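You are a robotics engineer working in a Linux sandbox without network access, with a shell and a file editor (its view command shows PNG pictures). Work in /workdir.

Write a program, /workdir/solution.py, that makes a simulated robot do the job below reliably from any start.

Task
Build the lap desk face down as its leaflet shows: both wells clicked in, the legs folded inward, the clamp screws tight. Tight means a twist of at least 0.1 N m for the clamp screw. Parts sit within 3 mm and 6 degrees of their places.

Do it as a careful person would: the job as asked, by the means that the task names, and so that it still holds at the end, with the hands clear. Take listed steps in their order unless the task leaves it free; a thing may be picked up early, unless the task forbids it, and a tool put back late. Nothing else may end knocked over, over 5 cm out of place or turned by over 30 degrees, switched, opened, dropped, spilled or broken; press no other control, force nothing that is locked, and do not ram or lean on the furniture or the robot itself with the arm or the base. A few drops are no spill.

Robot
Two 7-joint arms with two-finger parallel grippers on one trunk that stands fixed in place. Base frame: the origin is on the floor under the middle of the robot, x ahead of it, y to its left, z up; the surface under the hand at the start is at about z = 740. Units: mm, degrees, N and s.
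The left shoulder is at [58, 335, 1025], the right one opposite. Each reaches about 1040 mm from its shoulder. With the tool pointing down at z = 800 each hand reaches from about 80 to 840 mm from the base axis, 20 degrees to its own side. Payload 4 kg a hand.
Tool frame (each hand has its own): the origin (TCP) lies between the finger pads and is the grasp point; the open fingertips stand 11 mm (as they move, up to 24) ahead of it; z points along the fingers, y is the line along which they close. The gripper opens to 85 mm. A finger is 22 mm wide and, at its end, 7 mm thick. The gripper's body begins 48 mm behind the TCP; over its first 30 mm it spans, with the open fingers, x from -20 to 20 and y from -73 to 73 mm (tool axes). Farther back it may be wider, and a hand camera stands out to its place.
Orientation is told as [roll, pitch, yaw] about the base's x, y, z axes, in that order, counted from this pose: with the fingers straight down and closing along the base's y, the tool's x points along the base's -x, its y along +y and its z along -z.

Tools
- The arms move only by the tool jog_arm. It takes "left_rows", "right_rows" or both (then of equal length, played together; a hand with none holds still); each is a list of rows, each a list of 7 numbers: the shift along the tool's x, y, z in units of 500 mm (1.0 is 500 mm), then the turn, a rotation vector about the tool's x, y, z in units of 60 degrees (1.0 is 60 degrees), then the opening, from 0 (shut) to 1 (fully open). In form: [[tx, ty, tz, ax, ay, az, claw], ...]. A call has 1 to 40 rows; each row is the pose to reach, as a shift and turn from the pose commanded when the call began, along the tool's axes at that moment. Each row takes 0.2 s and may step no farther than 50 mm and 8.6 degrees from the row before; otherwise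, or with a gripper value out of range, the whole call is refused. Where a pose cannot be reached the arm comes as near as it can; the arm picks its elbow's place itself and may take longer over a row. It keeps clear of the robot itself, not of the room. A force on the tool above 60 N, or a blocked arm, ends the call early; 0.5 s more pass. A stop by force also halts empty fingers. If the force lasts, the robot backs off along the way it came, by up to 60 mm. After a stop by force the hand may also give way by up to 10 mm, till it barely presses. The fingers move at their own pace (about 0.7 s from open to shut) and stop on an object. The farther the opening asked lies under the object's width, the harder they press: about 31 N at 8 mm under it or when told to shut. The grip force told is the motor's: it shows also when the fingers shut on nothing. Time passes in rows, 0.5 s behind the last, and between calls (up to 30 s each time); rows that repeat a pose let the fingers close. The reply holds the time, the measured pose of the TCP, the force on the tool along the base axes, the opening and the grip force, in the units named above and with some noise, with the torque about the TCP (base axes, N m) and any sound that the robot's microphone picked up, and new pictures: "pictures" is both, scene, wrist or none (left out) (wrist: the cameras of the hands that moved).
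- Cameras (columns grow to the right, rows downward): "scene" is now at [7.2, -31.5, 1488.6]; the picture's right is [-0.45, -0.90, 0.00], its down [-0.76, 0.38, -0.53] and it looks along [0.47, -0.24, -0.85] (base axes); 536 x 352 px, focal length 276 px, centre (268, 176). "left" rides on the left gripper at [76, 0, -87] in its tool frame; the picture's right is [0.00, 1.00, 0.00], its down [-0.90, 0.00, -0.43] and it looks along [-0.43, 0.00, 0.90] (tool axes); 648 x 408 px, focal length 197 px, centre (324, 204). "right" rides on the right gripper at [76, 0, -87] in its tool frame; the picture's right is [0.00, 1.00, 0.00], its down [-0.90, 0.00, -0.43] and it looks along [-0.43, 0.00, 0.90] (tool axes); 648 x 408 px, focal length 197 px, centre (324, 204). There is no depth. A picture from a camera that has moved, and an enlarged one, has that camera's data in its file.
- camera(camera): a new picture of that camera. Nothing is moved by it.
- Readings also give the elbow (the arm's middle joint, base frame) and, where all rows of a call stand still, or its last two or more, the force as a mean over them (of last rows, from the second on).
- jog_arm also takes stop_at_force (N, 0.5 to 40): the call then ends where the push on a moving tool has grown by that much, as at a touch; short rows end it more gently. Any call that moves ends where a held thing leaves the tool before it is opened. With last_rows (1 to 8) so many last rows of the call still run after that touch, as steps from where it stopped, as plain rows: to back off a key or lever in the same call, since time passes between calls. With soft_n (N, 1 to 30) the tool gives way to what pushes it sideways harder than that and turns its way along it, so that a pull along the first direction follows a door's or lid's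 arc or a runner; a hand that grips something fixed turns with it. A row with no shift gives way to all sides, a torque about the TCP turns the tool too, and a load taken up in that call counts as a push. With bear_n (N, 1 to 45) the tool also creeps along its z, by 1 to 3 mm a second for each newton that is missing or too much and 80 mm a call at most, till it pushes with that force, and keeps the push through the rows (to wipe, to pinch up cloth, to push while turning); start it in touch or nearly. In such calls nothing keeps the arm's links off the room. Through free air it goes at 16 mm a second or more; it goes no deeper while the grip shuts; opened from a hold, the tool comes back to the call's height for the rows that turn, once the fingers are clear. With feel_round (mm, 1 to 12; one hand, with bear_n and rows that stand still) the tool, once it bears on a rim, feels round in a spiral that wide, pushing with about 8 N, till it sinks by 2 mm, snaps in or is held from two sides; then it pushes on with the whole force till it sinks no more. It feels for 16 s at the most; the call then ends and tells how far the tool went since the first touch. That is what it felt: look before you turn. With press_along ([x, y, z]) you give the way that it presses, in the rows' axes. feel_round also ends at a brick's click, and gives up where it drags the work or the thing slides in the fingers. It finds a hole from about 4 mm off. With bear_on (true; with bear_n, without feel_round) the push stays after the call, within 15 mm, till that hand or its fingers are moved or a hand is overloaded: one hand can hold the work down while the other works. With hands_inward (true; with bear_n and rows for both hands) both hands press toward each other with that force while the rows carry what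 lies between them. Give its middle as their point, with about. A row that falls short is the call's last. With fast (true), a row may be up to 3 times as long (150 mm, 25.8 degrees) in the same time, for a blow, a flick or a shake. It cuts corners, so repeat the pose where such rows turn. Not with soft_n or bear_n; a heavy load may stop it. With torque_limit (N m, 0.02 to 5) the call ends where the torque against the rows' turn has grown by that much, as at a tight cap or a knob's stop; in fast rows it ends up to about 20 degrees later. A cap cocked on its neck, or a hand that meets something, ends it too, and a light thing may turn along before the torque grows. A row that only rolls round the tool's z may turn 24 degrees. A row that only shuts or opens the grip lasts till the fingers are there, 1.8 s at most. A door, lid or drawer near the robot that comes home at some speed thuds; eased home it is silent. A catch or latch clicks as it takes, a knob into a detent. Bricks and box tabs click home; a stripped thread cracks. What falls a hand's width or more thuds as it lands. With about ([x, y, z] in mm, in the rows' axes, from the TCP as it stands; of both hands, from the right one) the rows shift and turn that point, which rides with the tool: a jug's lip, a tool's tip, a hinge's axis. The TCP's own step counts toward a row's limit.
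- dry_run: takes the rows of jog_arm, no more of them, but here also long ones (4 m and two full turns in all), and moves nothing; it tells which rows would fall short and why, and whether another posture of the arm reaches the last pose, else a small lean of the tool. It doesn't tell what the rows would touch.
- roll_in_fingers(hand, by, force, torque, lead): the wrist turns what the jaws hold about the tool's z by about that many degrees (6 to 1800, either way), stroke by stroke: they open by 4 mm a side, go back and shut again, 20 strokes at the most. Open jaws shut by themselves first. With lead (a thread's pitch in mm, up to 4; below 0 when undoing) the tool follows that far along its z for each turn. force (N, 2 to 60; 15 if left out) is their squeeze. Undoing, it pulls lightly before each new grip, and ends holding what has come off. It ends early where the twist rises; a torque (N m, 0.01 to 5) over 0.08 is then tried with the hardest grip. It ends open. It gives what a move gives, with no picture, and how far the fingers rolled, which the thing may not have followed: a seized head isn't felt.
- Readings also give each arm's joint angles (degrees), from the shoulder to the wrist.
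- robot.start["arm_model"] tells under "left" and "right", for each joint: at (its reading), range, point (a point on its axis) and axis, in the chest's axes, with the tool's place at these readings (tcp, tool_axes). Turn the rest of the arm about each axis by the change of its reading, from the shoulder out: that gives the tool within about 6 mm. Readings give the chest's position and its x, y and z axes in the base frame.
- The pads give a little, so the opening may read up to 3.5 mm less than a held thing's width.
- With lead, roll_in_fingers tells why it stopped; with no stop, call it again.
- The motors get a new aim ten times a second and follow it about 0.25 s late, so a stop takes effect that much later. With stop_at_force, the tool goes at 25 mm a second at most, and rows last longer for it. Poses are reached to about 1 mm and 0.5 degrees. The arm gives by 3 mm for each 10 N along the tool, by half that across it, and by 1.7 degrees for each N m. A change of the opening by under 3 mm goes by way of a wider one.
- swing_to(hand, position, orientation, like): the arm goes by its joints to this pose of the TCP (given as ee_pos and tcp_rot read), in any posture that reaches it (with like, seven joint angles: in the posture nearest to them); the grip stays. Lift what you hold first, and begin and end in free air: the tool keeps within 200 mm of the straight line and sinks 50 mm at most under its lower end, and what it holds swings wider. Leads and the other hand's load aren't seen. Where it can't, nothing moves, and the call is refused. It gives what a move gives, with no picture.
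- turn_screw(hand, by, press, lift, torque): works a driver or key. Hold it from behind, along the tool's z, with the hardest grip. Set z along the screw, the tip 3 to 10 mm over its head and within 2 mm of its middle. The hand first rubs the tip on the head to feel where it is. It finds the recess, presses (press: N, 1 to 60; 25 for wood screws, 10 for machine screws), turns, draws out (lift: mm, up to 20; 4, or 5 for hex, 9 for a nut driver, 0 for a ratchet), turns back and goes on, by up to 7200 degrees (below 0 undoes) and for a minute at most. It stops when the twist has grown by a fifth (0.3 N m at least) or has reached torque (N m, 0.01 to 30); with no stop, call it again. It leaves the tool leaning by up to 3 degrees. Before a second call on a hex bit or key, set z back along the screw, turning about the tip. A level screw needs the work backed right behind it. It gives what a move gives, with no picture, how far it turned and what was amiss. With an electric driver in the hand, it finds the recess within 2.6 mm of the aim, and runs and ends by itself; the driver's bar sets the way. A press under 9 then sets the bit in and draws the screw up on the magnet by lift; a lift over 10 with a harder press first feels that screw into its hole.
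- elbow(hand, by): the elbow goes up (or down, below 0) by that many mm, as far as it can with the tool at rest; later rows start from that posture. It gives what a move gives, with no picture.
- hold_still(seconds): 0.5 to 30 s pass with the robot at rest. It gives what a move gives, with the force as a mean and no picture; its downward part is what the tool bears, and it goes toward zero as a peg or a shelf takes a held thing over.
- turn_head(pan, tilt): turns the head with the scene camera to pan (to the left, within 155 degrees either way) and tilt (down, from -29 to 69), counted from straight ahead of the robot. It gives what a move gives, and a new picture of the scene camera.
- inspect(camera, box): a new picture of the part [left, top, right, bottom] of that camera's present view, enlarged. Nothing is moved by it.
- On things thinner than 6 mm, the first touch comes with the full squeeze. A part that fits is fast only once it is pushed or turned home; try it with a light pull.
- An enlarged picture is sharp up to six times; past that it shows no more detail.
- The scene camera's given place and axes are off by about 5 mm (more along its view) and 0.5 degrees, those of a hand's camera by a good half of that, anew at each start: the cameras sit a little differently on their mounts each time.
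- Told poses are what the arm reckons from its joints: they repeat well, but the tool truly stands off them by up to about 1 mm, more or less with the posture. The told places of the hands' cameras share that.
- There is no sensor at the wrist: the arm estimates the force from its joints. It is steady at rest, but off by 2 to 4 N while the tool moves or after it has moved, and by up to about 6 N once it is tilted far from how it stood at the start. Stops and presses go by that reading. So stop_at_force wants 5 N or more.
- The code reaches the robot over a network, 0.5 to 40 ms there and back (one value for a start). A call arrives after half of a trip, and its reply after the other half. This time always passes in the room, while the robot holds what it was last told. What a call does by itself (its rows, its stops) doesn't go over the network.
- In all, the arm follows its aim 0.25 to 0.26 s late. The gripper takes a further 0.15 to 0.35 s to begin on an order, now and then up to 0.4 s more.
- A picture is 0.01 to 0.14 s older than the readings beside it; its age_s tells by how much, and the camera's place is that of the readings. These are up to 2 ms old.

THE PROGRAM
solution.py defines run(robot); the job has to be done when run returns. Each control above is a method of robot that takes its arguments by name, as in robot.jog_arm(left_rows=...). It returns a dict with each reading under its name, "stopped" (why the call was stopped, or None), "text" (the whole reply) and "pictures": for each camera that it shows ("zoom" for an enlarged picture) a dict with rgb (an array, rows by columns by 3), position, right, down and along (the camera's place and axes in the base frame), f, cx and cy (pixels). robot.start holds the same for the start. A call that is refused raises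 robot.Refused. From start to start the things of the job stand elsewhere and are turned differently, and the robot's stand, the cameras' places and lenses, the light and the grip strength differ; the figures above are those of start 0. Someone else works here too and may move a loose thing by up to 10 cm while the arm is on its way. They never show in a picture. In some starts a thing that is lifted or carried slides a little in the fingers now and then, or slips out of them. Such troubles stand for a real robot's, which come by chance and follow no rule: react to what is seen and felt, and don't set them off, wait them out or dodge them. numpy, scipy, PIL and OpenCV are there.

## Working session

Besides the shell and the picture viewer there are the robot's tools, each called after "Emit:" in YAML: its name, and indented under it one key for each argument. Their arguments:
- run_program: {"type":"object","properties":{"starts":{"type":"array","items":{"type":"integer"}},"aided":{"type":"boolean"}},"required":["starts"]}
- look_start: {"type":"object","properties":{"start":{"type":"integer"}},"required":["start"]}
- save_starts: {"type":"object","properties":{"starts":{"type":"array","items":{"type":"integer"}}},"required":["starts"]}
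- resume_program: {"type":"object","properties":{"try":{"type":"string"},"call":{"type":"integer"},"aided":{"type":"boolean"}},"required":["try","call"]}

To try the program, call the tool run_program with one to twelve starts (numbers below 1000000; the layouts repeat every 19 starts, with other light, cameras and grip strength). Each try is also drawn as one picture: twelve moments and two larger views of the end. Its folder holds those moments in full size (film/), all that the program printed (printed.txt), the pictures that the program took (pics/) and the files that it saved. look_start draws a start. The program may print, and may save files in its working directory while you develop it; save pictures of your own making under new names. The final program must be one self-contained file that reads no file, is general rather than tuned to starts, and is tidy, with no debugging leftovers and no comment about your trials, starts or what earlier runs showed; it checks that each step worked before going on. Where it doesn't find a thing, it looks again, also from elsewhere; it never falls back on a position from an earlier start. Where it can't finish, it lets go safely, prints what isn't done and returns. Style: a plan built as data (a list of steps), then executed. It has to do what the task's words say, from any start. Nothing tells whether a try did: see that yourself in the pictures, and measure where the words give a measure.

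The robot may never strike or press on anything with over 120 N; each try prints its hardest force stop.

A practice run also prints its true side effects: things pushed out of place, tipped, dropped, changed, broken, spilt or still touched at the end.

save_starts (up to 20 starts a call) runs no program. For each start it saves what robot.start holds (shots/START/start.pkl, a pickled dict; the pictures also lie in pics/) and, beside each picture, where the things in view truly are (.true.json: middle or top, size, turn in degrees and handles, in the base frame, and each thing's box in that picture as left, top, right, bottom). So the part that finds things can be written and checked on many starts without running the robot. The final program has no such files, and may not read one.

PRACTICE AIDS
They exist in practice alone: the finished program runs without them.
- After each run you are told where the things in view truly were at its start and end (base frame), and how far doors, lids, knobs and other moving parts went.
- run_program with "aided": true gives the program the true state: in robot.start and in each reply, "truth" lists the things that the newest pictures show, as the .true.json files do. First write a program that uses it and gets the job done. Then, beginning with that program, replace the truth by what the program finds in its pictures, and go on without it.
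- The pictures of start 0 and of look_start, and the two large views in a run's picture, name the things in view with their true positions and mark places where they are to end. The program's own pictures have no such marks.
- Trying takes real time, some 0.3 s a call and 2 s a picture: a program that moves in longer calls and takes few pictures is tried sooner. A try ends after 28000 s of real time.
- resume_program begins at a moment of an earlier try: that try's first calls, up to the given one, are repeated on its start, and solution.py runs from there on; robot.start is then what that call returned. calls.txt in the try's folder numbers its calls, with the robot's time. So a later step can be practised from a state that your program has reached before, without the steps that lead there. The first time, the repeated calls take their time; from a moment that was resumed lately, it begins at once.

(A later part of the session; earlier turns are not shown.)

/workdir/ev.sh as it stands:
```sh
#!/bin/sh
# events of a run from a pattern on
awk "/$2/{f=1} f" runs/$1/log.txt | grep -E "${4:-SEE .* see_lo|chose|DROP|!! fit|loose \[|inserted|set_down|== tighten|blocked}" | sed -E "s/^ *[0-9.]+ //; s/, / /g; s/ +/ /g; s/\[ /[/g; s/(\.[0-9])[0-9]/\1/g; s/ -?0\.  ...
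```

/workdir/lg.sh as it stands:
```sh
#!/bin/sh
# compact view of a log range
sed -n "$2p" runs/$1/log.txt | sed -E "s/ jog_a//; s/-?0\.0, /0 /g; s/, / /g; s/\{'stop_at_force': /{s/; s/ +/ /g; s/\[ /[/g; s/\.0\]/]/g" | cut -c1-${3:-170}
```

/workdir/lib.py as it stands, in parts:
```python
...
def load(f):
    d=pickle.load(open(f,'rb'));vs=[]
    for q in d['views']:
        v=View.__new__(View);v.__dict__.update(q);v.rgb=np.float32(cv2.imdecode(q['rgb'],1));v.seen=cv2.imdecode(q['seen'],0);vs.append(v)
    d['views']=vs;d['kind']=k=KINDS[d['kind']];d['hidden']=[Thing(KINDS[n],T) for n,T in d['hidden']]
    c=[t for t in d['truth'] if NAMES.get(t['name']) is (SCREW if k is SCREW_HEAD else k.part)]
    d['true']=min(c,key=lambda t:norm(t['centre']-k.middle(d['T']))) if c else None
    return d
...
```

Emit:
run_program:
  starts: [49,50,51,52,53,54,55,56]
  aided: true

```text
start 49: the program ran to its end; ended at 452 s after 283 calls; force stops 0; side effects: none; picture: runs/037_start49/film.png
truly, at the start (base frame, mm): desk board middle [407.0, -133.0, 755.0], turned -87.0 degrees; folding leg middle [369.0, -411.0, 745.0], turned -95.0 degrees; folding leg middle [590.0, -421.0, 745.0], turned -63.0 degrees; leg clamp middle [450.0, 102.0, 744.0], turned -166.0 degrees; leg clamp middle [667.0, -262.0, 744.0], turned 107.0 degrees; leg clamp middle [657.0, -103.0, 744.0], turned -159.0 degrees; leg clamp middle [597.0, -111.0, 744.0], turned 173.0 degrees; clamp screw middle [641.0, 101.0, 751.0], turned 128.0 degrees; clamp screw middle [552.0, -77.0, 751.0], turned -149.0 degrees; clamp screw middle [579.0, 133.0, 751.0], turned -155.0 degrees; clamp screw middle [513.0, 149.0, 751.0], turned -172.0 degrees; pen well middle [586.0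, -262.0, 753.0], turned -138.0 degrees; crayon well middle [619.0, -165.0, 752.0], turned -96.0 degrees; bangle middle [575.0, 250.0, 747.0], turned 130.0 degrees; bangle middle [670.0, 250.0, 747.0], turned -173.0 degrees; bangle middle [570.0, 345.0, 747.0], turned -150.0 degrees
truly, at the end (base frame, mm): desk board middle [407.0, -133.0, 755.0], turned -87.0 degrees; folding leg middle [404.0, -53.0, 757.0], turned -88.0 degrees; folding leg middle [411.0, -213.0, 757.0], turned 93.0 degrees; leg clamp middle [452.0, 9.0, 767.0], turned 93.0 degrees; leg clamp middle [361.0, -275.0, 767.0], turned 93.0 degrees; leg clamp middle [348.0, 5.0, 767.0], turned 93.0 degrees; leg clamp middle [465.0, -270.0, 767.0], turned 93.0 degrees; clamp screw middle [466.0, -283.0, 771.0], turned 39.0 degrees; clamp screw middle [362.0, -288.0, 771.0], turned 122.0 degrees; clamp screw middle [347.0, 17.0, 771.0], turned 118.0 degrees; clamp screw middle [451.0, 22.0, 771.0], turned 101.0 degrees; pen well middle [411.0, -211.0, 757.0], turned 133.0 degrees; crayon well middle [403.0, -55.0, 756.0], turned 93.0 degrees; bangle middle [570.0, 345.0, 747.0], turned -150.0 degrees
sim 452 real 466 cpu 21

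start 50: the program ran to its end; ended at 550 s after 325 calls; force stops 0; side effects: none; picture: runs/037_start50/film.png
truly, at the start (base frame, mm): desk board middle [345.0, -69.0, 755.0], turned -87.0 degrees; folding leg middle [322.0, -355.0, 745.0], turned -84.0 degrees; folding leg middle [542.0, -359.0, 745.0], turned -104.0 degrees; leg clamp middle [411.0, 146.0, 744.0], turned -162.0 degrees; leg clamp middle [649.0, -190.0, 744.0], turned 87.0 degrees; leg clamp middle [512.0, -39.0, 744.0], turned -35.0 degrees; leg clamp middle [520.0, -107.0, 744.0], turned -46.0 degrees; clamp screw middle [598.0, -53.0, 751.0], turned -99.0 degrees; clamp screw middle [455.0, 203.0, 751.0], turned 41.0 degrees; clamp screw middle [489.0, 139.0, 751.0], turned 64.0 degrees; clamp screw middle [498.0, 78.0, 751.0], turned -88.0 degrees; pen well middle [520.0, -205.0, 753.0], turned 111.0 degrees; crayon well middle [604.0, -127.0, 752.0], turned -84.0 degrees; bangle middle [525.0, 300.0, 747.0], turned 130.0 degrees; screw holder middle [570.0, 50.0, 746.0], turned -90.0 degrees; lap desk leaflet middle [789.0, -183.0, 873.0], turned -94.0 degrees
truly, at the end (base frame, mm): desk board middle [345.0, -70.0, 755.0], turned -87.0 degrees; folding leg middle [349.0, -149.0, 757.0], turned 92.0 degrees; folding leg middle [341.0, 11.0, 757.0], turned -87.0 degrees; leg clamp middle [390.0, 73.0, 767.0], turned 93.0 degrees; leg clamp middle [299.0, -212.0, 767.0], turned 93.0 degrees; leg clamp middle [286.0, 67.0, 767.0], turned 93.0 degrees; leg clamp middle [403.0, -207.0, 767.0], turned 93.0 degrees; clamp screw middle [300.0, -225.0, 771.0], turned -111.0 degrees; clamp screw middle [285.0, 80.0, 771.0], turned -21.0 degrees; clamp screw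 middle [404.0, -220.0, 771.0], turned -174.0 degrees; pen well middle [348.0, -148.0, 757.0], turned 25.0 degrees; crayon well middle [341.0, 8.0, 756.0], turned 93.0 degrees; bangle middle [520.0, 395.0, 747.0], turned -150.0 degrees; bangle middle [525.0, 300.0, 747.0], turned 130.0 degrees
fit leg 1: the leg slipped out of the fingers
sim 550 real 527 cpu 29

start 51: the program ran to its end; ended at 620 s after 377 calls; force stops 0; side effects: none; picture: runs/037_start51/film.png
truly, at the start (base frame, mm): desk board middle [339.0, -55.0, 755.0], turned -90.0 degrees; folding leg middle [318.0, -371.0, 745.0], turned -101.0 degrees; folding leg middle [517.0, -372.0, 745.0], turned 173.0 degrees; leg clamp middle [503.0, -22.0, 744.0], turned 15.0 degrees; leg clamp middle [530.0, -156.0, 744.0], turned -167.0 degrees; leg clamp middle [396.0, 234.0, 744.0], turned 35.0 degrees; leg clamp middle [456.0, 205.0, 744.0], turned 57.0 degrees; clamp screw middle [502.0, 31.0, 751.0], turned 142.0 degrees; clamp screw middle [385.0, 191.0, 751.0], turned -164.0 degrees; clamp screw middle [548.0, -67.0, 751.0], turned -81.0 degrees; clamp screw middle [626.0, -285.0, 751.0], turned 88.0 degrees; pen well middle [532.0, -226.0, 753.0], turned 90.0 degrees; crayon well middle [627.0, -170.0, 752.0], turned -44.0 degrees; bangle middle [525.0, 300.0, 747.0], turned 130.0 degrees; screw holder middle [570.0, 50.0, 746.0], turned -90.0 degrees; bangle middle [620.0, 300.0, 747.0], turned -173.0 degrees
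truly, at the end (base frame, mm): desk board middle [339.0, -56.0, 755.0], turned -90.0 degrees; folding leg middle [339.0, -136.0, 757.0], turned 90.0 degrees; folding leg middle [340.0, 24.0, 757.0], turned -90.0 degrees; leg clamp middle [286.0, -196.0, 767.0], turned -90.0 degrees; leg clamp middle [390.0, -196.0, 767.0], turned 88.0 degrees; leg clamp middle [288.0, 84.0, 767.0], turned -90.0 degrees; leg clamp middle [392.0, 84.0, 767.0], turned -90.0 degrees; clamp screw middle [392.0, 96.0, 771.0], turned 50.0 degrees; clamp screw middle [286.0, -208.0, 771.0], turned -172.0 degrees; clamp screw middle [390.0, -209.0, 771.0], turned -87.0 degrees; pen well middle [339.0, -134.0, 757.0], turned -1.0 degrees; crayon well middle [339.0, 22.0, 756.0], turned 89.0 degrees; bangle middle [520.0, 395.0, 747.0], turned -150.0 degrees; bangle middle [525.0, 300.0, 747.0], turned 130.0 degrees
put in screw 4: the fingers did not get the screw
sim 620 real 643 cpu 27

start 52: the program ran to its end; ended at 561 s after 336 calls; force stops 0; side effects: none; picture: runs/037_start52/film.png
truly, at the start (base frame, mm): desk board middle [445.0, 45.0, 755.0], turned -86.0 degrees; folding leg middle [400.0, -349.0, 745.0], turned -91.0 degrees; folding leg middle [607.0, -345.0, 745.0], turned -100.0 degrees; leg clamp middle [602.0, 164.0, 744.0], turned 178.0 degrees; leg clamp middle [507.0, -187.0, 744.0], turned 158.0 degrees; leg clamp middle [446.0, -196.0, 744.0], turned -99.0 degrees; leg clamp middle [587.0, -226.0, 744.0], turned -111.0 degrees; clamp screw middle [591.0, 127.0, 751.0], turned 39.0 degrees; clamp screw middle [618.0, -168.0, 751.0], turned -17.0 degrees; clamp screw middle [683.0, 140.0, 751.0], turned -57.0 degrees; clamp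 screw middle [652.0, -172.0, 751.0], turned 167.0 degrees; pen well middle [643.0, -92.0, 753.0], turned -112.0 degrees; crayon well middle [740.0, -179.0, 752.0], turned 155.0 degrees; bangle middle [625.0, 300.0, 747.0], turned 130.0 degrees; bangle middle [620.0, 395.0, 747.0], turned -150.0 degrees; screw holder middle [670.0, 50.0, 746.0], turned -90.0 degrees
truly, at the end (base frame, mm): desk board middle [444.0, 45.0, 755.0], turned -87.0 degrees; folding leg middle [438.0, 125.0, 757.0], turned -87.0 degrees; folding leg middle [450.0, -35.0, 757.0], turned 93.0 degrees; leg clamp middle [488.0, 187.0, 767.0], turned 93.0 degrees; leg clamp middle [384.0, 182.0, 767.0], turned -87.0 degrees; leg clamp middle [505.0, -92.0, 767.0], turned -87.0 degrees; leg clamp middle [401.0, -98.0, 767.0], turned 93.0 degrees; clamp screw middle [383.0, 194.0, 771.0], turned -144.0 degrees; clamp screw middle [401.0, -111.0, 771.0], turned 81.0 degrees; pen well middle [449.0, -33.0, 757.0], turned 161.0 degrees; crayon well middle [440.0, 123.0, 756.0], turned -87.0 degrees
sim 561 real 537 cpu 23

start 53: the program ran to its end; ended at 553 s after 335 calls; force stops 0; side effects: none; picture: runs/037_start53/film.png
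truly, at the start (base frame, mm): desk board middle [452.0, -131.0, 755.0], turned -90.0 degrees; folding leg middle [476.0, -392.0, 745.0], turned -89.0 degrees; folding leg middle [702.0, -397.0, 745.0], turned -105.0 degrees; leg clamp middle [460.0, 106.0, 744.0], turned 100.0 degrees; leg clamp middle [662.0, 130.0, 744.0], turned -44.0 degrees; leg clamp middle [807.0, 66.0, 744.0], turned 95.0 degrees; leg clamp middle [664.0, -110.0, 744.0], turned -4.0 degrees; clamp screw middle [506.0, 173.0, 751.0], turned 154.0 degrees; pen well middle [640.0, -251.0, 753.0], turned -153.0 degrees; crayon well middle [663.0, -168.0, 752.0], turned -93.0 degrees; screw holder middle [670.0, 0.0, 746.0], turned -90.0 degrees; bangle middle [625.0, 250.0, 747.0], turned 130.0 degrees; assembly screwdriver middle [728.0, -26.0, 755.0], turned -89.0 degrees
truly, at the end (base frame, mm): desk board middle [451.0, -131.0, 755.0], turned -90.0 degrees; folding leg middle [451.0, -211.0, 757.0], turned 90.0 degrees; folding leg middle [452.0, -52.0, 757.0], turned -90.0 degrees; leg clamp middle [399.0, 8.0, 767.0], turned -91.0 degrees; leg clamp middle [504.0, 8.0, 767.0], turned 90.0 degrees; leg clamp middle [503.0, -272.0, 767.0], turned -90.0 degrees; leg clamp middle [399.0, -271.0, 767.0], turned 90.0 degrees; clamp screw middle [503.0, -284.0, 771.0], turned 72.0 degrees; pen well middle [451.0, -209.0, 757.0], turned 116.0 degrees; crayon well middle [452.0, -53.0, 756.0], turned 90.0 degrees
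fit leg 1: leg 1 does not sit right
sim 553 real 540 cpu 28

start 54: the program ran to its end; ended at 592 s after 367 calls; force stops 0; side effects: none; picture: runs/037_start54/film.png
truly, at the start (base frame, mm): desk board middle [403.0, 3.0, 755.0], turned 92.0 degrees; folding leg middle [369.0, -372.0, 745.0], turned 20.0 degrees; folding leg middle [592.0, -368.0, 745.0], turned 12.0 degrees; leg clamp middle [580.0, -70.0, 744.0], turned 59.0 degrees; leg clamp middle [655.0, 200.0, 744.0], turned -175.0 degrees; leg clamp middle [492.0, -223.0, 744.0], turned -61.0 degrees; leg clamp middle [565.0, 67.0, 744.0], turned -178.0 degrees; pen well middle [637.0, -192.0, 753.0], turned 170.0 degrees; crayon well middle [378.0, -209.0, 752.0], turned 91.0 degrees; screw holder middle [620.0, 50.0, 746.0], turned -90.0 degrees; bangle middle [575.0, 300.0, 747.0], turned 130.0 degrees; assembly screwdriver middle [733.0, 33.0, 755.0], turned -87.0 degrees
truly, at the end (base frame, mm): desk board middle [402.0, 3.0, 755.0], turned 92.0 degrees; folding leg middle [404.0, -78.0, 757.0], turned 92.0 degrees; folding leg middle [400.0, 83.0, 757.0], turned -88.0 degrees; leg clamp middle [458.0, -136.0, 767.0], turned 92.0 degrees; leg clamp middle [450.0, 144.0, 767.0], turned -88.0 degrees; leg clamp middle [354.0, -139.0, 767.0], turned -88.0 degrees; leg clamp middle [346.0, 141.0, 767.0], turned -88.0 degrees; clamp screw middle [458.0, -148.0, 771.0], turned -145.0 degrees; clamp screw middle [449.0, 157.0, 771.0], turned -54.0 degrees; clamp screw middle [354.0, -151.0, 771.0], turned -102.0 degrees; clamp screw middle [345.0, 154.0, 771.0], turned 167.0 degrees; pen well middle [399.0, 81.0, 757.0], turned -99.0 degrees; crayon well middle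 [404.0, -75.0, 756.0], turned 92.0 degrees; bangle middle [570.0, 395.0, 747.0], turned -150.0 degrees; bangle middle [575.0, 300.0, 747.0], turned 130.0 degrees
put in screw 3: the screw is not where it was
sim 592 real 616 cpu 32

start 55: the program ran to its end; ended at 487 s after 317 calls; force stops 0; side effects: none; picture: runs/037_start55/film.png
truly, at the start (base frame, mm): desk board middle [344.0, 25.0, 755.0], turned 85.0 degrees; folding leg middle [308.0, -345.0, 745.0], turned -84.0 degrees; folding leg middle [582.0, -330.0, 745.0], turned -110.0 degrees; leg clamp middle [514.0, 102.0, 744.0], turned 26.0 degrees; leg clamp middle [513.0, 37.0, 744.0], turned 9.0 degrees; leg clamp middle [683.0, -108.0, 744.0], turned -108.0 degrees; leg clamp middle [625.0, -202.0, 744.0], turned -172.0 degrees; clamp screw middle [492.0, -144.0, 751.0], turned 8.0 degrees; clamp screw middle [633.0, 177.0, 751.0], turned -124.0 degrees; clamp screw middle [511.0, -117.0, 751.0], turned 177.0 degrees; clamp screw middle [515.0, -85.0, 751.0], turned -45.0 degrees; pen well middle [340.0, -209.0, 753.0], turned -179.0 degrees; crayon well middle [437.0, -200.0, 752.0], turned 85.0 degrees; screw holder middle [570.0, 50.0, 746.0], turned -90.0 degrees; assembly screwdriver middle [659.0, 34.0, 755.0], turned -92.0 degrees; bangle middle [525.0, 300.0, 747.0], turned 130.0 degrees
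truly, at the end (base frame, mm): desk board middle [345.0, 25.0, 755.0], turned 85.0 degrees; folding leg middle [349.0, 104.0, 757.0], turned -95.0 degrees; folding leg middle [338.0, -56.0, 757.0], turned 85.0 degrees; leg clamp middle [305.0, 169.0, 767.0], turned 86.0 degrees; leg clamp middle [409.0, 160.0, 767.0], turned 85.0 degrees; leg clamp middle [281.0, -111.0, 767.0], turned -95.0 degrees; leg clamp middle [385.0, -120.0, 767.0], turned -95.0 degrees; clamp screw middle [384.0, -132.0, 771.0], turned 90.0 degrees; clamp screw middle [281.0, -123.0, 771.0], turned -97.0 degrees; pen well middle [352.0, 102.0, 757.0], turned -94.0 degrees; crayon well middle [339.0, -53.0, 756.0], turned 85.0 degrees; bangle middle [520.0, 395.0, 747.0], turned -150.0 degrees; bangle middle [525.0, 300.0, 747.0], turned 130.0 degrees
fit leg 2: leg 2 does not sit right
sim 487 real 493 cpu 29

start 56: the program ran to its end; ended at 509 s after 294 calls; force stops 0; side effects: none; picture: runs/037_start56/film.png
truly, at the start (base frame, mm): desk board middle [394.0, -80.0, 755.0], turned -91.0 degrees; folding leg middle [354.0, -419.0, 745.0], turned -177.0 degrees; folding leg middle [567.0, -420.0, 745.0], turned 117.0 degrees; leg clamp middle [552.0, 133.0, 744.0], turned 55.0 degrees; leg clamp middle [547.0, -83.0, 744.0], turned 124.0 degrees; leg clamp middle [724.0, 117.0, 744.0], turned 68.0 degrees; leg clamp middle [559.0, -250.0, 744.0], turned 129.0 degrees; clamp screw middle [735.0, -194.0, 751.0], turned -23.0 degrees; clamp screw middle [581.0, -20.0, 751.0], turned -13.0 degrees; clamp screw middle [539.0, -31.0, 751.0], turned 125.0 degrees; clamp screw middle [592.0, -85.0, 751.0], turned -68.0 degrees; pen well middle [656.0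, -261.0, 753.0], turned 173.0 degrees; crayon well middle [593.0, -159.0, 752.0], turned -85.0 degrees; bangle middle [575.0, 250.0, 747.0], turned 130.0 degrees; screw holder middle [620.0, 0.0, 746.0], turned -90.0 degrees; bangle middle [670.0, 250.0, 747.0], turned -173.0 degrees
truly, at the end (base frame, mm): desk board middle [393.0, -84.0, 755.0], turned -91.0 degrees; folding leg middle [391.0, -164.0, 757.0], turned 89.0 degrees; folding leg middle [394.0, -4.0, 757.0], turned -91.0 degrees; leg clamp middle [343.0, 56.0, 767.0], turned -91.0 degrees; leg clamp middle [447.0, 55.0, 767.0], turned -91.0 degrees; leg clamp middle [339.0, -224.0, 767.0], turned -91.0 degrees; leg clamp middle [443.0, -225.0, 767.0], turned 89.0 degrees; clamp screw middle [443.0, -237.0, 771.0], turned -114.0 degrees; clamp screw middle [447.0, 68.0, 771.0], turned -160.0 degrees; pen well middle [392.0, -162.0, 757.0], turned 82.0 degrees; crayon well middle [394.0, -6.0, 756.0], turned 89.0 degrees; bangle middle [570.0, 345.0, 747.0], turned -150.0 degrees
sim 509 real 491 cpu 23
```

```bash
cd /workdir && cat > st8.py <<'EOF'
import re,sys,glob,numpy as np,collections
for d in sorted(sum((glob.glob(f'runs/{a}_*') for a in sys.argv[1:]),[])):
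    out=[];n=0;off=''
    for l in open(d+'/log.txt'):
        m=re.search(r'#(\d+) == insert (.*)',l)
        if m: cur=m[2].replace(' well','').replace(' ','')+'#'+m[1];n=0;off=''
        m=re.search(r'OFFSET .* (\S+ \S+)$',l)
        if m: off='('+m[1].replace(' ',',')+')'
        if 'stopped in row' in l: n+=1
        m=re.search(r'inserted (\w+)',l)
        if m and (off or n>1 or (m[1]=='False' and n)): out.append(f"{cur}{off}:{n}{'' if m[1]=='True' else 'FAIL'}")
        if 'heard: pop' in l: out.append('POP')
        if '== set_down' in l: out.append('setdown')
        if '== stand_over' in l and 'well' in l: out.append('press')
        m=re.search(r'#(\d+) !! (fit|tighten|look_over_table|secure) (.*)',l)
        if m: out.append(f'[#{m[1]} {m[3]}]')
    print(d[5:],*out)
EOF
python3 st8.py 037
```

```text
037_start49 clamp3#151(3.1,0.8):3 clamp4#177(-2.8,0.5):2 screw1#200(-1.4,0.1):0 screw3#241(2.7,-0.6):3
037_start50 crayon#51(2.1,0.5):3 [#80 the leg slipped out of the fingers] clamp4#216(-3.1,-0.1):6 screw3#291(1.3,-0.2):1
037_start51 crayon#51(2.7,0.1):1 press clamp3#170(-3.4,-0.6):6 screw1#225(1.6,1.0):7 screw3#283(3.4,-0.2):7 [#323 the fingers did not get the screw] screw4#345(-2.0,-0.8):0FAIL screw4#357:2
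037_start52 pen#30(3.5,0.1):7FAIL leg1#97(2.2,-0.6):0 clamp1#137(2.6,-0.8):3 clamp3#186(-3.1,0.4):6 screw4#316(2.7,0.0):3
037_start53 crayon#51(1.6,-0.4):3 leg1#77(2.9,-0.2):0 [#90 leg 1 does not sit right] clamp1#147(3.5,-0.8):3 clamp2#173(1.8,0.9):3 screw3#293(-1.1,-0.0):1 screw4#313(2.2,0.3):3
037_start54 crayon#50(2.0,-0.7):1 clamp4#183(1.9,0.8):3 screw1#210(2.5,0.5):7FAIL [#274 the screw is not where it was] setdown
037_start55 pen#31(1.6,0.5):1 crayon#51(-3.2,0.4):2 leg1#74(2.4,-0.4):0 leg2#97(3.2,-1.0):1 [#109 leg 2 does not sit right] clamp1#145(-2.3,-1.0):2 screw2#260(-2.2,0.1):2
037_start56 pen#31(-2.5,1.0):4 leg2#101(1.2,-0.8):1 screw3#256(-2.9,-0.7):2
```

```bash
cd /workdir && n=$(grep -n 'stand_over crayon' runs/037_start51/log.txt | cut -d: -f1); ./lg.sh 037_start51 $((n-12)),$((n+9)) 150 | grep -vE "SEE|== cli"; echo; ./ev.sh 037_start51 "#323 !! fit" 12 "SEE .* see_lo|chose|!! fit|truth \[|inserted|set_down"; echo; ./ev.sh 037_start54 "#27. SEE" 18 "SEE .* see_lo|chose|!! fit|truth \[|inserted|set_down"; echo;  n=$(grep -n '!! fit the leg slipped' runs/037_start50/log.txt | cut -d: -f1); ./lg.sh 037_start50 $((n-6)),$((n)) 170; ./ev.sh 037_start50 "#80 !! fit" 1 "truth \["
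```

```text
 106.7 #58 r 6x[0.1 0 23.0 0 0 0 0] {s7} p[341.8 23.0 792.1] r[0 -0.1 -0.2] F[-0.4 -0.8 -0.3] T-0.05 g22.0/42.1 q3,7=-1.1,127.3 ey-130
 109.4 #59 r 13x[0.1 0 18.0 0 0 0 0] {s7} p[340.7 22.9 782.2] r[0 -0.1 -0.2] F[-0.3 0.6 0.6] T-0.07 g22.0/41.8 q3,7=-1.3,127.1 ey-126 stopped in row 1
 109.4 #59 inserted True
 110.5 #60 r 2x[0 0 0 0 0 0 30] p[341.5 22.8 782] r[0 0 -0.2] F[-0.4 0.6 -0.7] T-0.01 g29.5/0.1 q3,7=-1.3,127.2 ey-126
 110.5 #60 == check_seat crayon well
 111.6 #61 r 3x[0 0 -27.1 0 0 0 30] p[341.4 22.5 809.5] r[0 -0.1 -0.2] F[-1.4 -1.2 -0.7] T-0.06 g29.5/0.1 q3,7=-1.8,126.9 ey-141
 112.7 #62 r 3x[1.7 -0.2 -4.4 0 -0.2 -0.1 30] p[339.2 22.8 813.6] r[0 -0.6 0.3] F[-0.7 0 -0.5] T-0.02 g29.5/0.0 q3,7=-1.7,126.6 ey-142
 112.7 #64 == press crayon well
 112.7 #64 == stand_over crayon well 
 114.2 #65 r 2x[0 0 0 0 0 0 0] p[339.2 22.8 813.6] r[0 -0.6 0.3] F[-0.6 0.1 -0.1] T-0.01 g0.0/34.0 q3,7=-1.7,126.6 ey-142
 115.0 #66 r swing p[338.5 22.5 814.5] r[0 -0.1 -0.2] F[0.3 -0.6 -0.4] T-0.05 g0.0/34.5 q3,7=-1.9,126.6 ey-143
 116.1 #67 r 3x[0 0 0 0 0 0 0] p[338.6 22.6 814.6] r[0 -0.1 -0.2] F[-0.1 -0.6 -0.7] T-0.08 g0.0/34.3 q3,7=-1.9,126.6 ey-143
 120.7 #68 r 25x[0 0 37.0 0 0 0 0] {s10} p[338.7 22.8 792] r[0 -0.1 -0.2] F[-0.6 -0.5 0.1] T0.05 g0.0/31.5 q3,7=-2.2,126.1 ey-132 heard: snap stopped 
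 122.4 #69 r 6x[0 0 -25.0 0 0 0 0] p[338.6 22.4 816.4] r[0 -0.1 -0.2] F[-0.4 -1.6 -0.6] T0.0 g0.0/33.7 q3,7=-2.7,125.9 ey-146
 122.4 #69 == fit leg 1
 122.4 #69 == choose leg 1

#323 !! fit the fingers did not get the screw
#334 truth [(board 339 -56 755 0) (screw 673 -213 744 80)]
#334 chose right [673.0 -212.8 740. -122.2] [662.6 -229.5 763.9 -122.2 54. -0. ] 24.6
#341 086 loose screw s0.2 mid[667.8 -222.5 750.3] ypr[-122.2] TRUE [673 -213 744] y116 t80
#341 087 loose LYING s0.5 mid[673.5 -212.4 745.5] ypr[-120.2] TRUE [673 -213 744] y116 t80
#356 088 load LYING s0.8 mid[390.7 -210.5 817.4] ypr[92.1 -80.6 -1.4] TRUE [390 -209 817] y-71 t1
#356 089 load LYING s0.9 mid[390.7 -212.4 818.2] ypr[92.8 -82.7 -2.0] TRUE [390 -209 817] y-71 t1
#357 inserted False
#360 091 load LYING s0.7 mid[389.6 -207.6 814.7] ypr[72.7 -80.4 1.7] TRUE [389 -209 816] y-87 t1
#360 092 load LYING s0.7 mid[389.6 -207.5 814.7] ypr[74.2 -79.0 0.6 ] TRUE [389 -209 816] y-87 t1
#367 inserted True

#274 078 loose screw s0.0 mid[724.8 -131.9 750.3] ypr[0.1] TRUE [555 -191 751] y123 t0
#274 079 loose LYING s0.0 mid[729.6 -140.6 745.5] ypr[106.2] TRUE [555 -191 751] y123 t0
#274 !! fit the screw is not where it was
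#284 truth [(board 401 3 755 0) (screw 555 -191 751 0)]
#284 chose right [556.7 -192.3 740. -0.0] [556.7 -192.3 778.6 -165.0] 24.6
#287 080 loose screw s0.8 mid[555.2 -191.8 750.4] ypr[-0.0] TRUE [555 -191 751] y123 t0
#287 081 loose LYING s0.3 mid[554.2 -191.9 745.5] ypr[-168.3] TRUE [555 -191 751] y123 t0
#294 082 load screw s0.7 mid[458.0 -148.3 817.0] ypr[91.5 -0.1 0.0] TRUE [458 -148 817] y-145 t0
#294 083 load screw s0.7 mid[458.0 -148.2 817.2] ypr[91.5 0.0 -0.0] TRUE [458 -148 817] y-145 t0
#298 inserted True
#303 chose right [637.6 -70.3 740. 141.8] [622.1 -58.1 763.9 141.8 54. 0. ] 17.6
#311 088 loose screw s0.3 mid[642.4 -72.0 750.3] ypr[141.8] TRUE [641 -69 744] y82 t80
#311 089 loose LYING s0.5 mid[641.1 -70.7 745.4] ypr[-40.5] TRUE [641 -69 744] y82 t80
#311 chose right [641.1 -70.7 739.9 -40.5] [645.2 -74.1 766.6 139.4] 24.6
#320 090 loose screw s0.3 mid[653.7 -82.6 750.2] ypr[-40.5] TRUE [641 -69 744] y82 t80
#320 091 loose LYING s0.5 mid[641.1 -70.6 745.4] ypr[-40.8] TRUE [641 -69 744] y82 t80
#324 inserted False
#324 inserted False

 135.4 #77 r 6x[-12.1 0 -56.7 0 0 0 0] p[311.2 -295.4 824.8] r[-0.1 -11.9 -173.9] F[1.9 0.6 -1.9] T-0.19 g10.0/34.9 q3,7=0.4,-0.3 ey-313
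 135.4 #77 == insert leg 1
 136.8 #78 r 4x[3.2 -0.2 -0.7 0 12.0 0 0] p[314.5 -294.7 825.4] r[-0.2 -0.2 -173.9] F[2.9 0.3 -1.6] T-0.01 g10.0/35.5 q3,7=0.1,-0.7 ey-318
 137.5 #79 r 1x[0 0 -3.7 0 0 0 0] p[314.9 -294.6 828.8] r[-0.2 -0.2 -173.9] F[2.4 0.4 -1] T-0.1 g10.0/34.5 q3,7=0.1,-0.7 ey-319
 139.7 #80 r swing p[380.2 -104.5 828.4] r[0 0.1 -175.3] F[-0.1 3.1 1.7] T-0.09 g0.0/27.8 q3,7=-0.5,-30.6 ey-218 stopped (right hand): the held thing left the tool; the c
 139.7 #80 !! insert the leg slipped out of the fingers
 139.7 #80 !! fit the leg slipped out of the fingers
#89 truth [(board 345 -70 755 0) (g leg 356 -322 745 0) (g leg 544 -359 745 0) (clamp 411 146 744 0) (clamp 649 -190 744 0) (clamp 512 -39 744 0) (cla
```

```bash
cd /workdir && grep -E "loose \[" runs/037_start54/log.txt | sed -E "s/, / /g; s/'//g" | cut -c1-460; python3 - <<'EOF'
import pickle,glob
for k in (1,2):
    d=pickle.load(open(f'/workdir/runs/037_start54/survey{k}.pkl','rb'));print([(t['name'][-6:],t['centre'],t['tilt']) for t in d['truth'] if 'screw' in t['name']])
last=None
for f in sorted(glob.glob('/workdir/runs/037_start54/see*.pkl')):
    d=pickle.load(open(f,'rb'));s=[(*map(int,t['centre']),t['tilt']) for t in d['truth'] if t['name']=='clamp screw' and t['centre'][0]>600]
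    if s and s!=last: print(f[-7:-4],d['fn'],s);last=s
EOF
./ev.sh 037_start54 "#26. == choose" 3 "chose"; ./ev.sh 037_start54 "#324 " 12 "SEE .* see_lo|chose|!! fit|inserted|set_down"
```

```text
  39.5 #22    loose [(leg 594 -368 740 12 0.31) (leg 371 -373 740 20 0.28) (crayo 379 -210 740 92 0.69) (pen w 637 -192 740 0 0.85) (clamp 565 67 740 2 0.9) (clamp 580 -70 740 60 0.86) (clamp 493 -224 740 119 0.85) (clamp 655 200 740 5 0.85) (screw 638 163 740 0 0.73) (screw 557 -192 740 0 0.55) (screw 717 -129 740 0 0.54) (screw 574 16 740 0 0.47)]
 432.5 #284    loose [(screw 557 -192 740 0 np.float64(0.54)) (LYING 638 -70 740 142 np.float64(0.35))]
[]
[(' screw', [555.0, -191.0, 751.0], 0), (' screw', [449.0, 157.0, 771.0], 0), (' screw', [345.0, 154.0, 771.0], 0)]
004 see_loose [(638, 162, 751, 0)]
064 see_load [(715, -129, 751, 0)]
086 check_seat [(641, -69, 744, 80)]
#268 chose right [716.7 -128.6 740. 0.1] [716.7 -128.6 778.6 -134.8] 24.6
#284 chose right [556.7 -192.3 740. -0.0] [556.7 -192.3 778.6 -165.0] 24.6
#303 chose right [637.6 -70.3 740. 141.8] [622.1 -58.1 763.9 141.8 54. 0. ] 17.6
#324 inserted False
#324 inserted False
#324 == set_down screw 4
#329 chose right [575. -75. 740. 120. 0. 0.] [565.1 -58. 763.9 120. 54. -0. ] 24.6
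#338 092 loose screw s0.3 mid[570.0 -66.5 750.3] ypr[120. 0. 0.] TRUE [576 -75 744] y-118 t80
#338 093 loose LYING s0.5 mid[575.2 -75.0 745.5] ypr[119.7] TRUE [576 -75 744] y-118 t80
#353 094 load LYING s0.8 mid[352.4 -152.2 816.1] ypr[88.9 -80.3 2.4] TRUE [353 -152 817] y-100 t1
#353 095 load LYING s0.8 mid[352.5 -155.1 817.3] ypr[87.8 -80.0 3.1] TRUE [353 -152 817] y-100 t1
#357 inserted True
```

```bash
cd /workdir && cp -r src dev/src_037; cat t12.py; python3 - <<'EOF'
import pickle,glob,re
N={'pen well','crayon well','folding leg','leg clamp','clamp screw'}
seen=set()
for f in sorted(glob.glob('/workdir/runs/03[1-3]_*/survey*.pkl'),key=lambda f:(f.split('/')[-2],int(re.findall(r'\d+',f)[-1]))):
    try:d=pickle.load(open(f,'rb'))
    except Exception as e: continue
    for t in d['truth']:
        if t['name'] in N and (2<t['tilt']<178 and not (t['name']=='clamp screw' and 78<t['tilt']<82 and t['centre'][2]<746)):
            k=(f.split('/')[-2],t['name'],tuple(int(c)//6 for c in t['centre']))
            if k not in seen: seen.add(k);print(k[0],f.split('/')[-1][6:-4],t['name'],t['centre'],t['tilt'],'new' if 'cams' in d else 'old')
EOF
```

```text
from lib import *
import lib
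def short(t): return (t.kind.name[:3] if t.kind is t.kind.part else 'LY',*six(t.T)[:2].round().astype(int).tolist(),round(t.sureness,2))
def job(a):
    run,n=a.split(':');d=survey_in(f'runs/{run}/survey1.pkl');S0=Survey(views_of(d),d['board'],d['fitted'],[],None)
    d=survey_in(f'runs/{run}/survey{n}.pkl');S=Survey(views_of(d),d['board'],d['fitted'],[],S0)
    S2=Survey(views_of(d),d['board'],d['fitted'],S.loose*9,S0)
    return a,round(min(t.sureness for t in S0.loose),2),len(S0.loose),[short(t) for t in S.loose if t.sureness<.45],'\n    false:',[short(t) for t in S2.loose if all(apart(t.T,u.T)[0]>u.kind.radius+20 for u in S.loose)]
from multiprocessing import Pool
with Pool(2) as p:
    for r in p.map(job,sys.argv[1:]): print(*r)Traceback (most recent call last):
  File "<stdin>", line 7, in <module>
KeyError: 'truth'
```

```bash
cd /workdir && ls && cat mk.sh && wc -l src/*.py && grep -n "note(" src/*.py
```

```text
__pycache__
dev
e1.py
e10.py
e11.py
e12.py
e2.py
e3.py
e4.py
e5.py
e6.py
e7.py
e8.py
e9.py
ed.py
ev.sh
lg.sh
lib.py
mk.sh
mont.py
pics
runs
shots
solution.py
src
st.py
st2.py
st3.py
st4.py
st5.py
st6.py
st7.py
st8.py
start0
t.py
t10.py
t11.py
t12.py
t13.py
t14.py
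t2.py
t3.py
t4.py
t5.py
t6.py
t7.py
t8.py
t9.py
v
#!/bin/sh
# ./mk.sh -> with debug; ./mk.sh final -> without
cd /workdir; cat src/[a-y]_*.py > solution.py
[ "$1" = final ] || cat src/z_debug.py $1 >> solution.py
python3 -m py_compile solution.py && wc -l solution.py
  104 src/a_geom.py
  101 src/b_parts.py
  263 src/c_vision.py
  175 src/d_arm.py
  150 src/e_survey.py
   91 src/f_plan.py
  473 src/g_steps.py
   43 src/h_run.py
   95 src/z_debug.py
 1495 total
src/g_steps.py:446:            note(f"proud {proud:.2f} same {same:.3f}", apply(inv(arm.T), axis))
src/z_debug.py:9:def note(*a):
src/z_debug.py:24:                note(name, 'REFUSED', e); raise
src/z_debug.py:32:                note('  ', h[0], name[:5], '' if rows is None else f"{len(rows)}x{np.round(np.array(rows[-1]) * ([500] * 3 + [60] * 3 + [85]), 1).tolist()}",
src/z_debug.py:51:        note(f"SEE {_D['n']:03d} {_D.get('fn')} {kind.name if kind is kind.part else 'LYING'} s{s:.2f} mid{kind.middle(T)} ypr{_six(T)[3:]} d{kind.middle(T) - kind.middle(guesses[0])}", _near(kind, kind.middle(T)))
src/z_debug.py:70:        if not name.startswith('see'): note('==', name, *[getattr(x, 'name', '') for x in a])
src/z_debug.py:73:            note('!!', name, e); raise
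src/z_debug.py:75:        if name == 'choose': note('   chose', r[0].name, _six(r[1].T), _six(r[1].T @ r[2].T @ DOWN), r[2].opening)
src/z_debug.py:77:        if name == 'insert': note('   inserted', r)
src/z_debug.py:78:        if name == 'see_load': note('   load', _six(self.arm.load.T @ DOWN))
src/z_debug.py:79:        if name == 'calibrate_hand': note('   cal', _six(a[0].mount), _six(self.board))
src/z_debug.py:82:            note('   loose', [(t.kind.name[:5] if t.kind is t.kind.part else 'LYING', *_six(t.T)[:4].round().astype(int).tolist(), round(t.sureness, 2)) for t in S.loose])
src/z_debug.py:84:            note('   truth', [(t['name'][-5:], *map(int, t['centre']), t['tilt']) for t in _D['struth'] if t['name'] in _NAMES and not any(apart(pose(*t['centre']), pose(*f.kind.middle(f.T)))[0] < 8 for f in self.fitted())] if _D['k'] > 1 else '')
```

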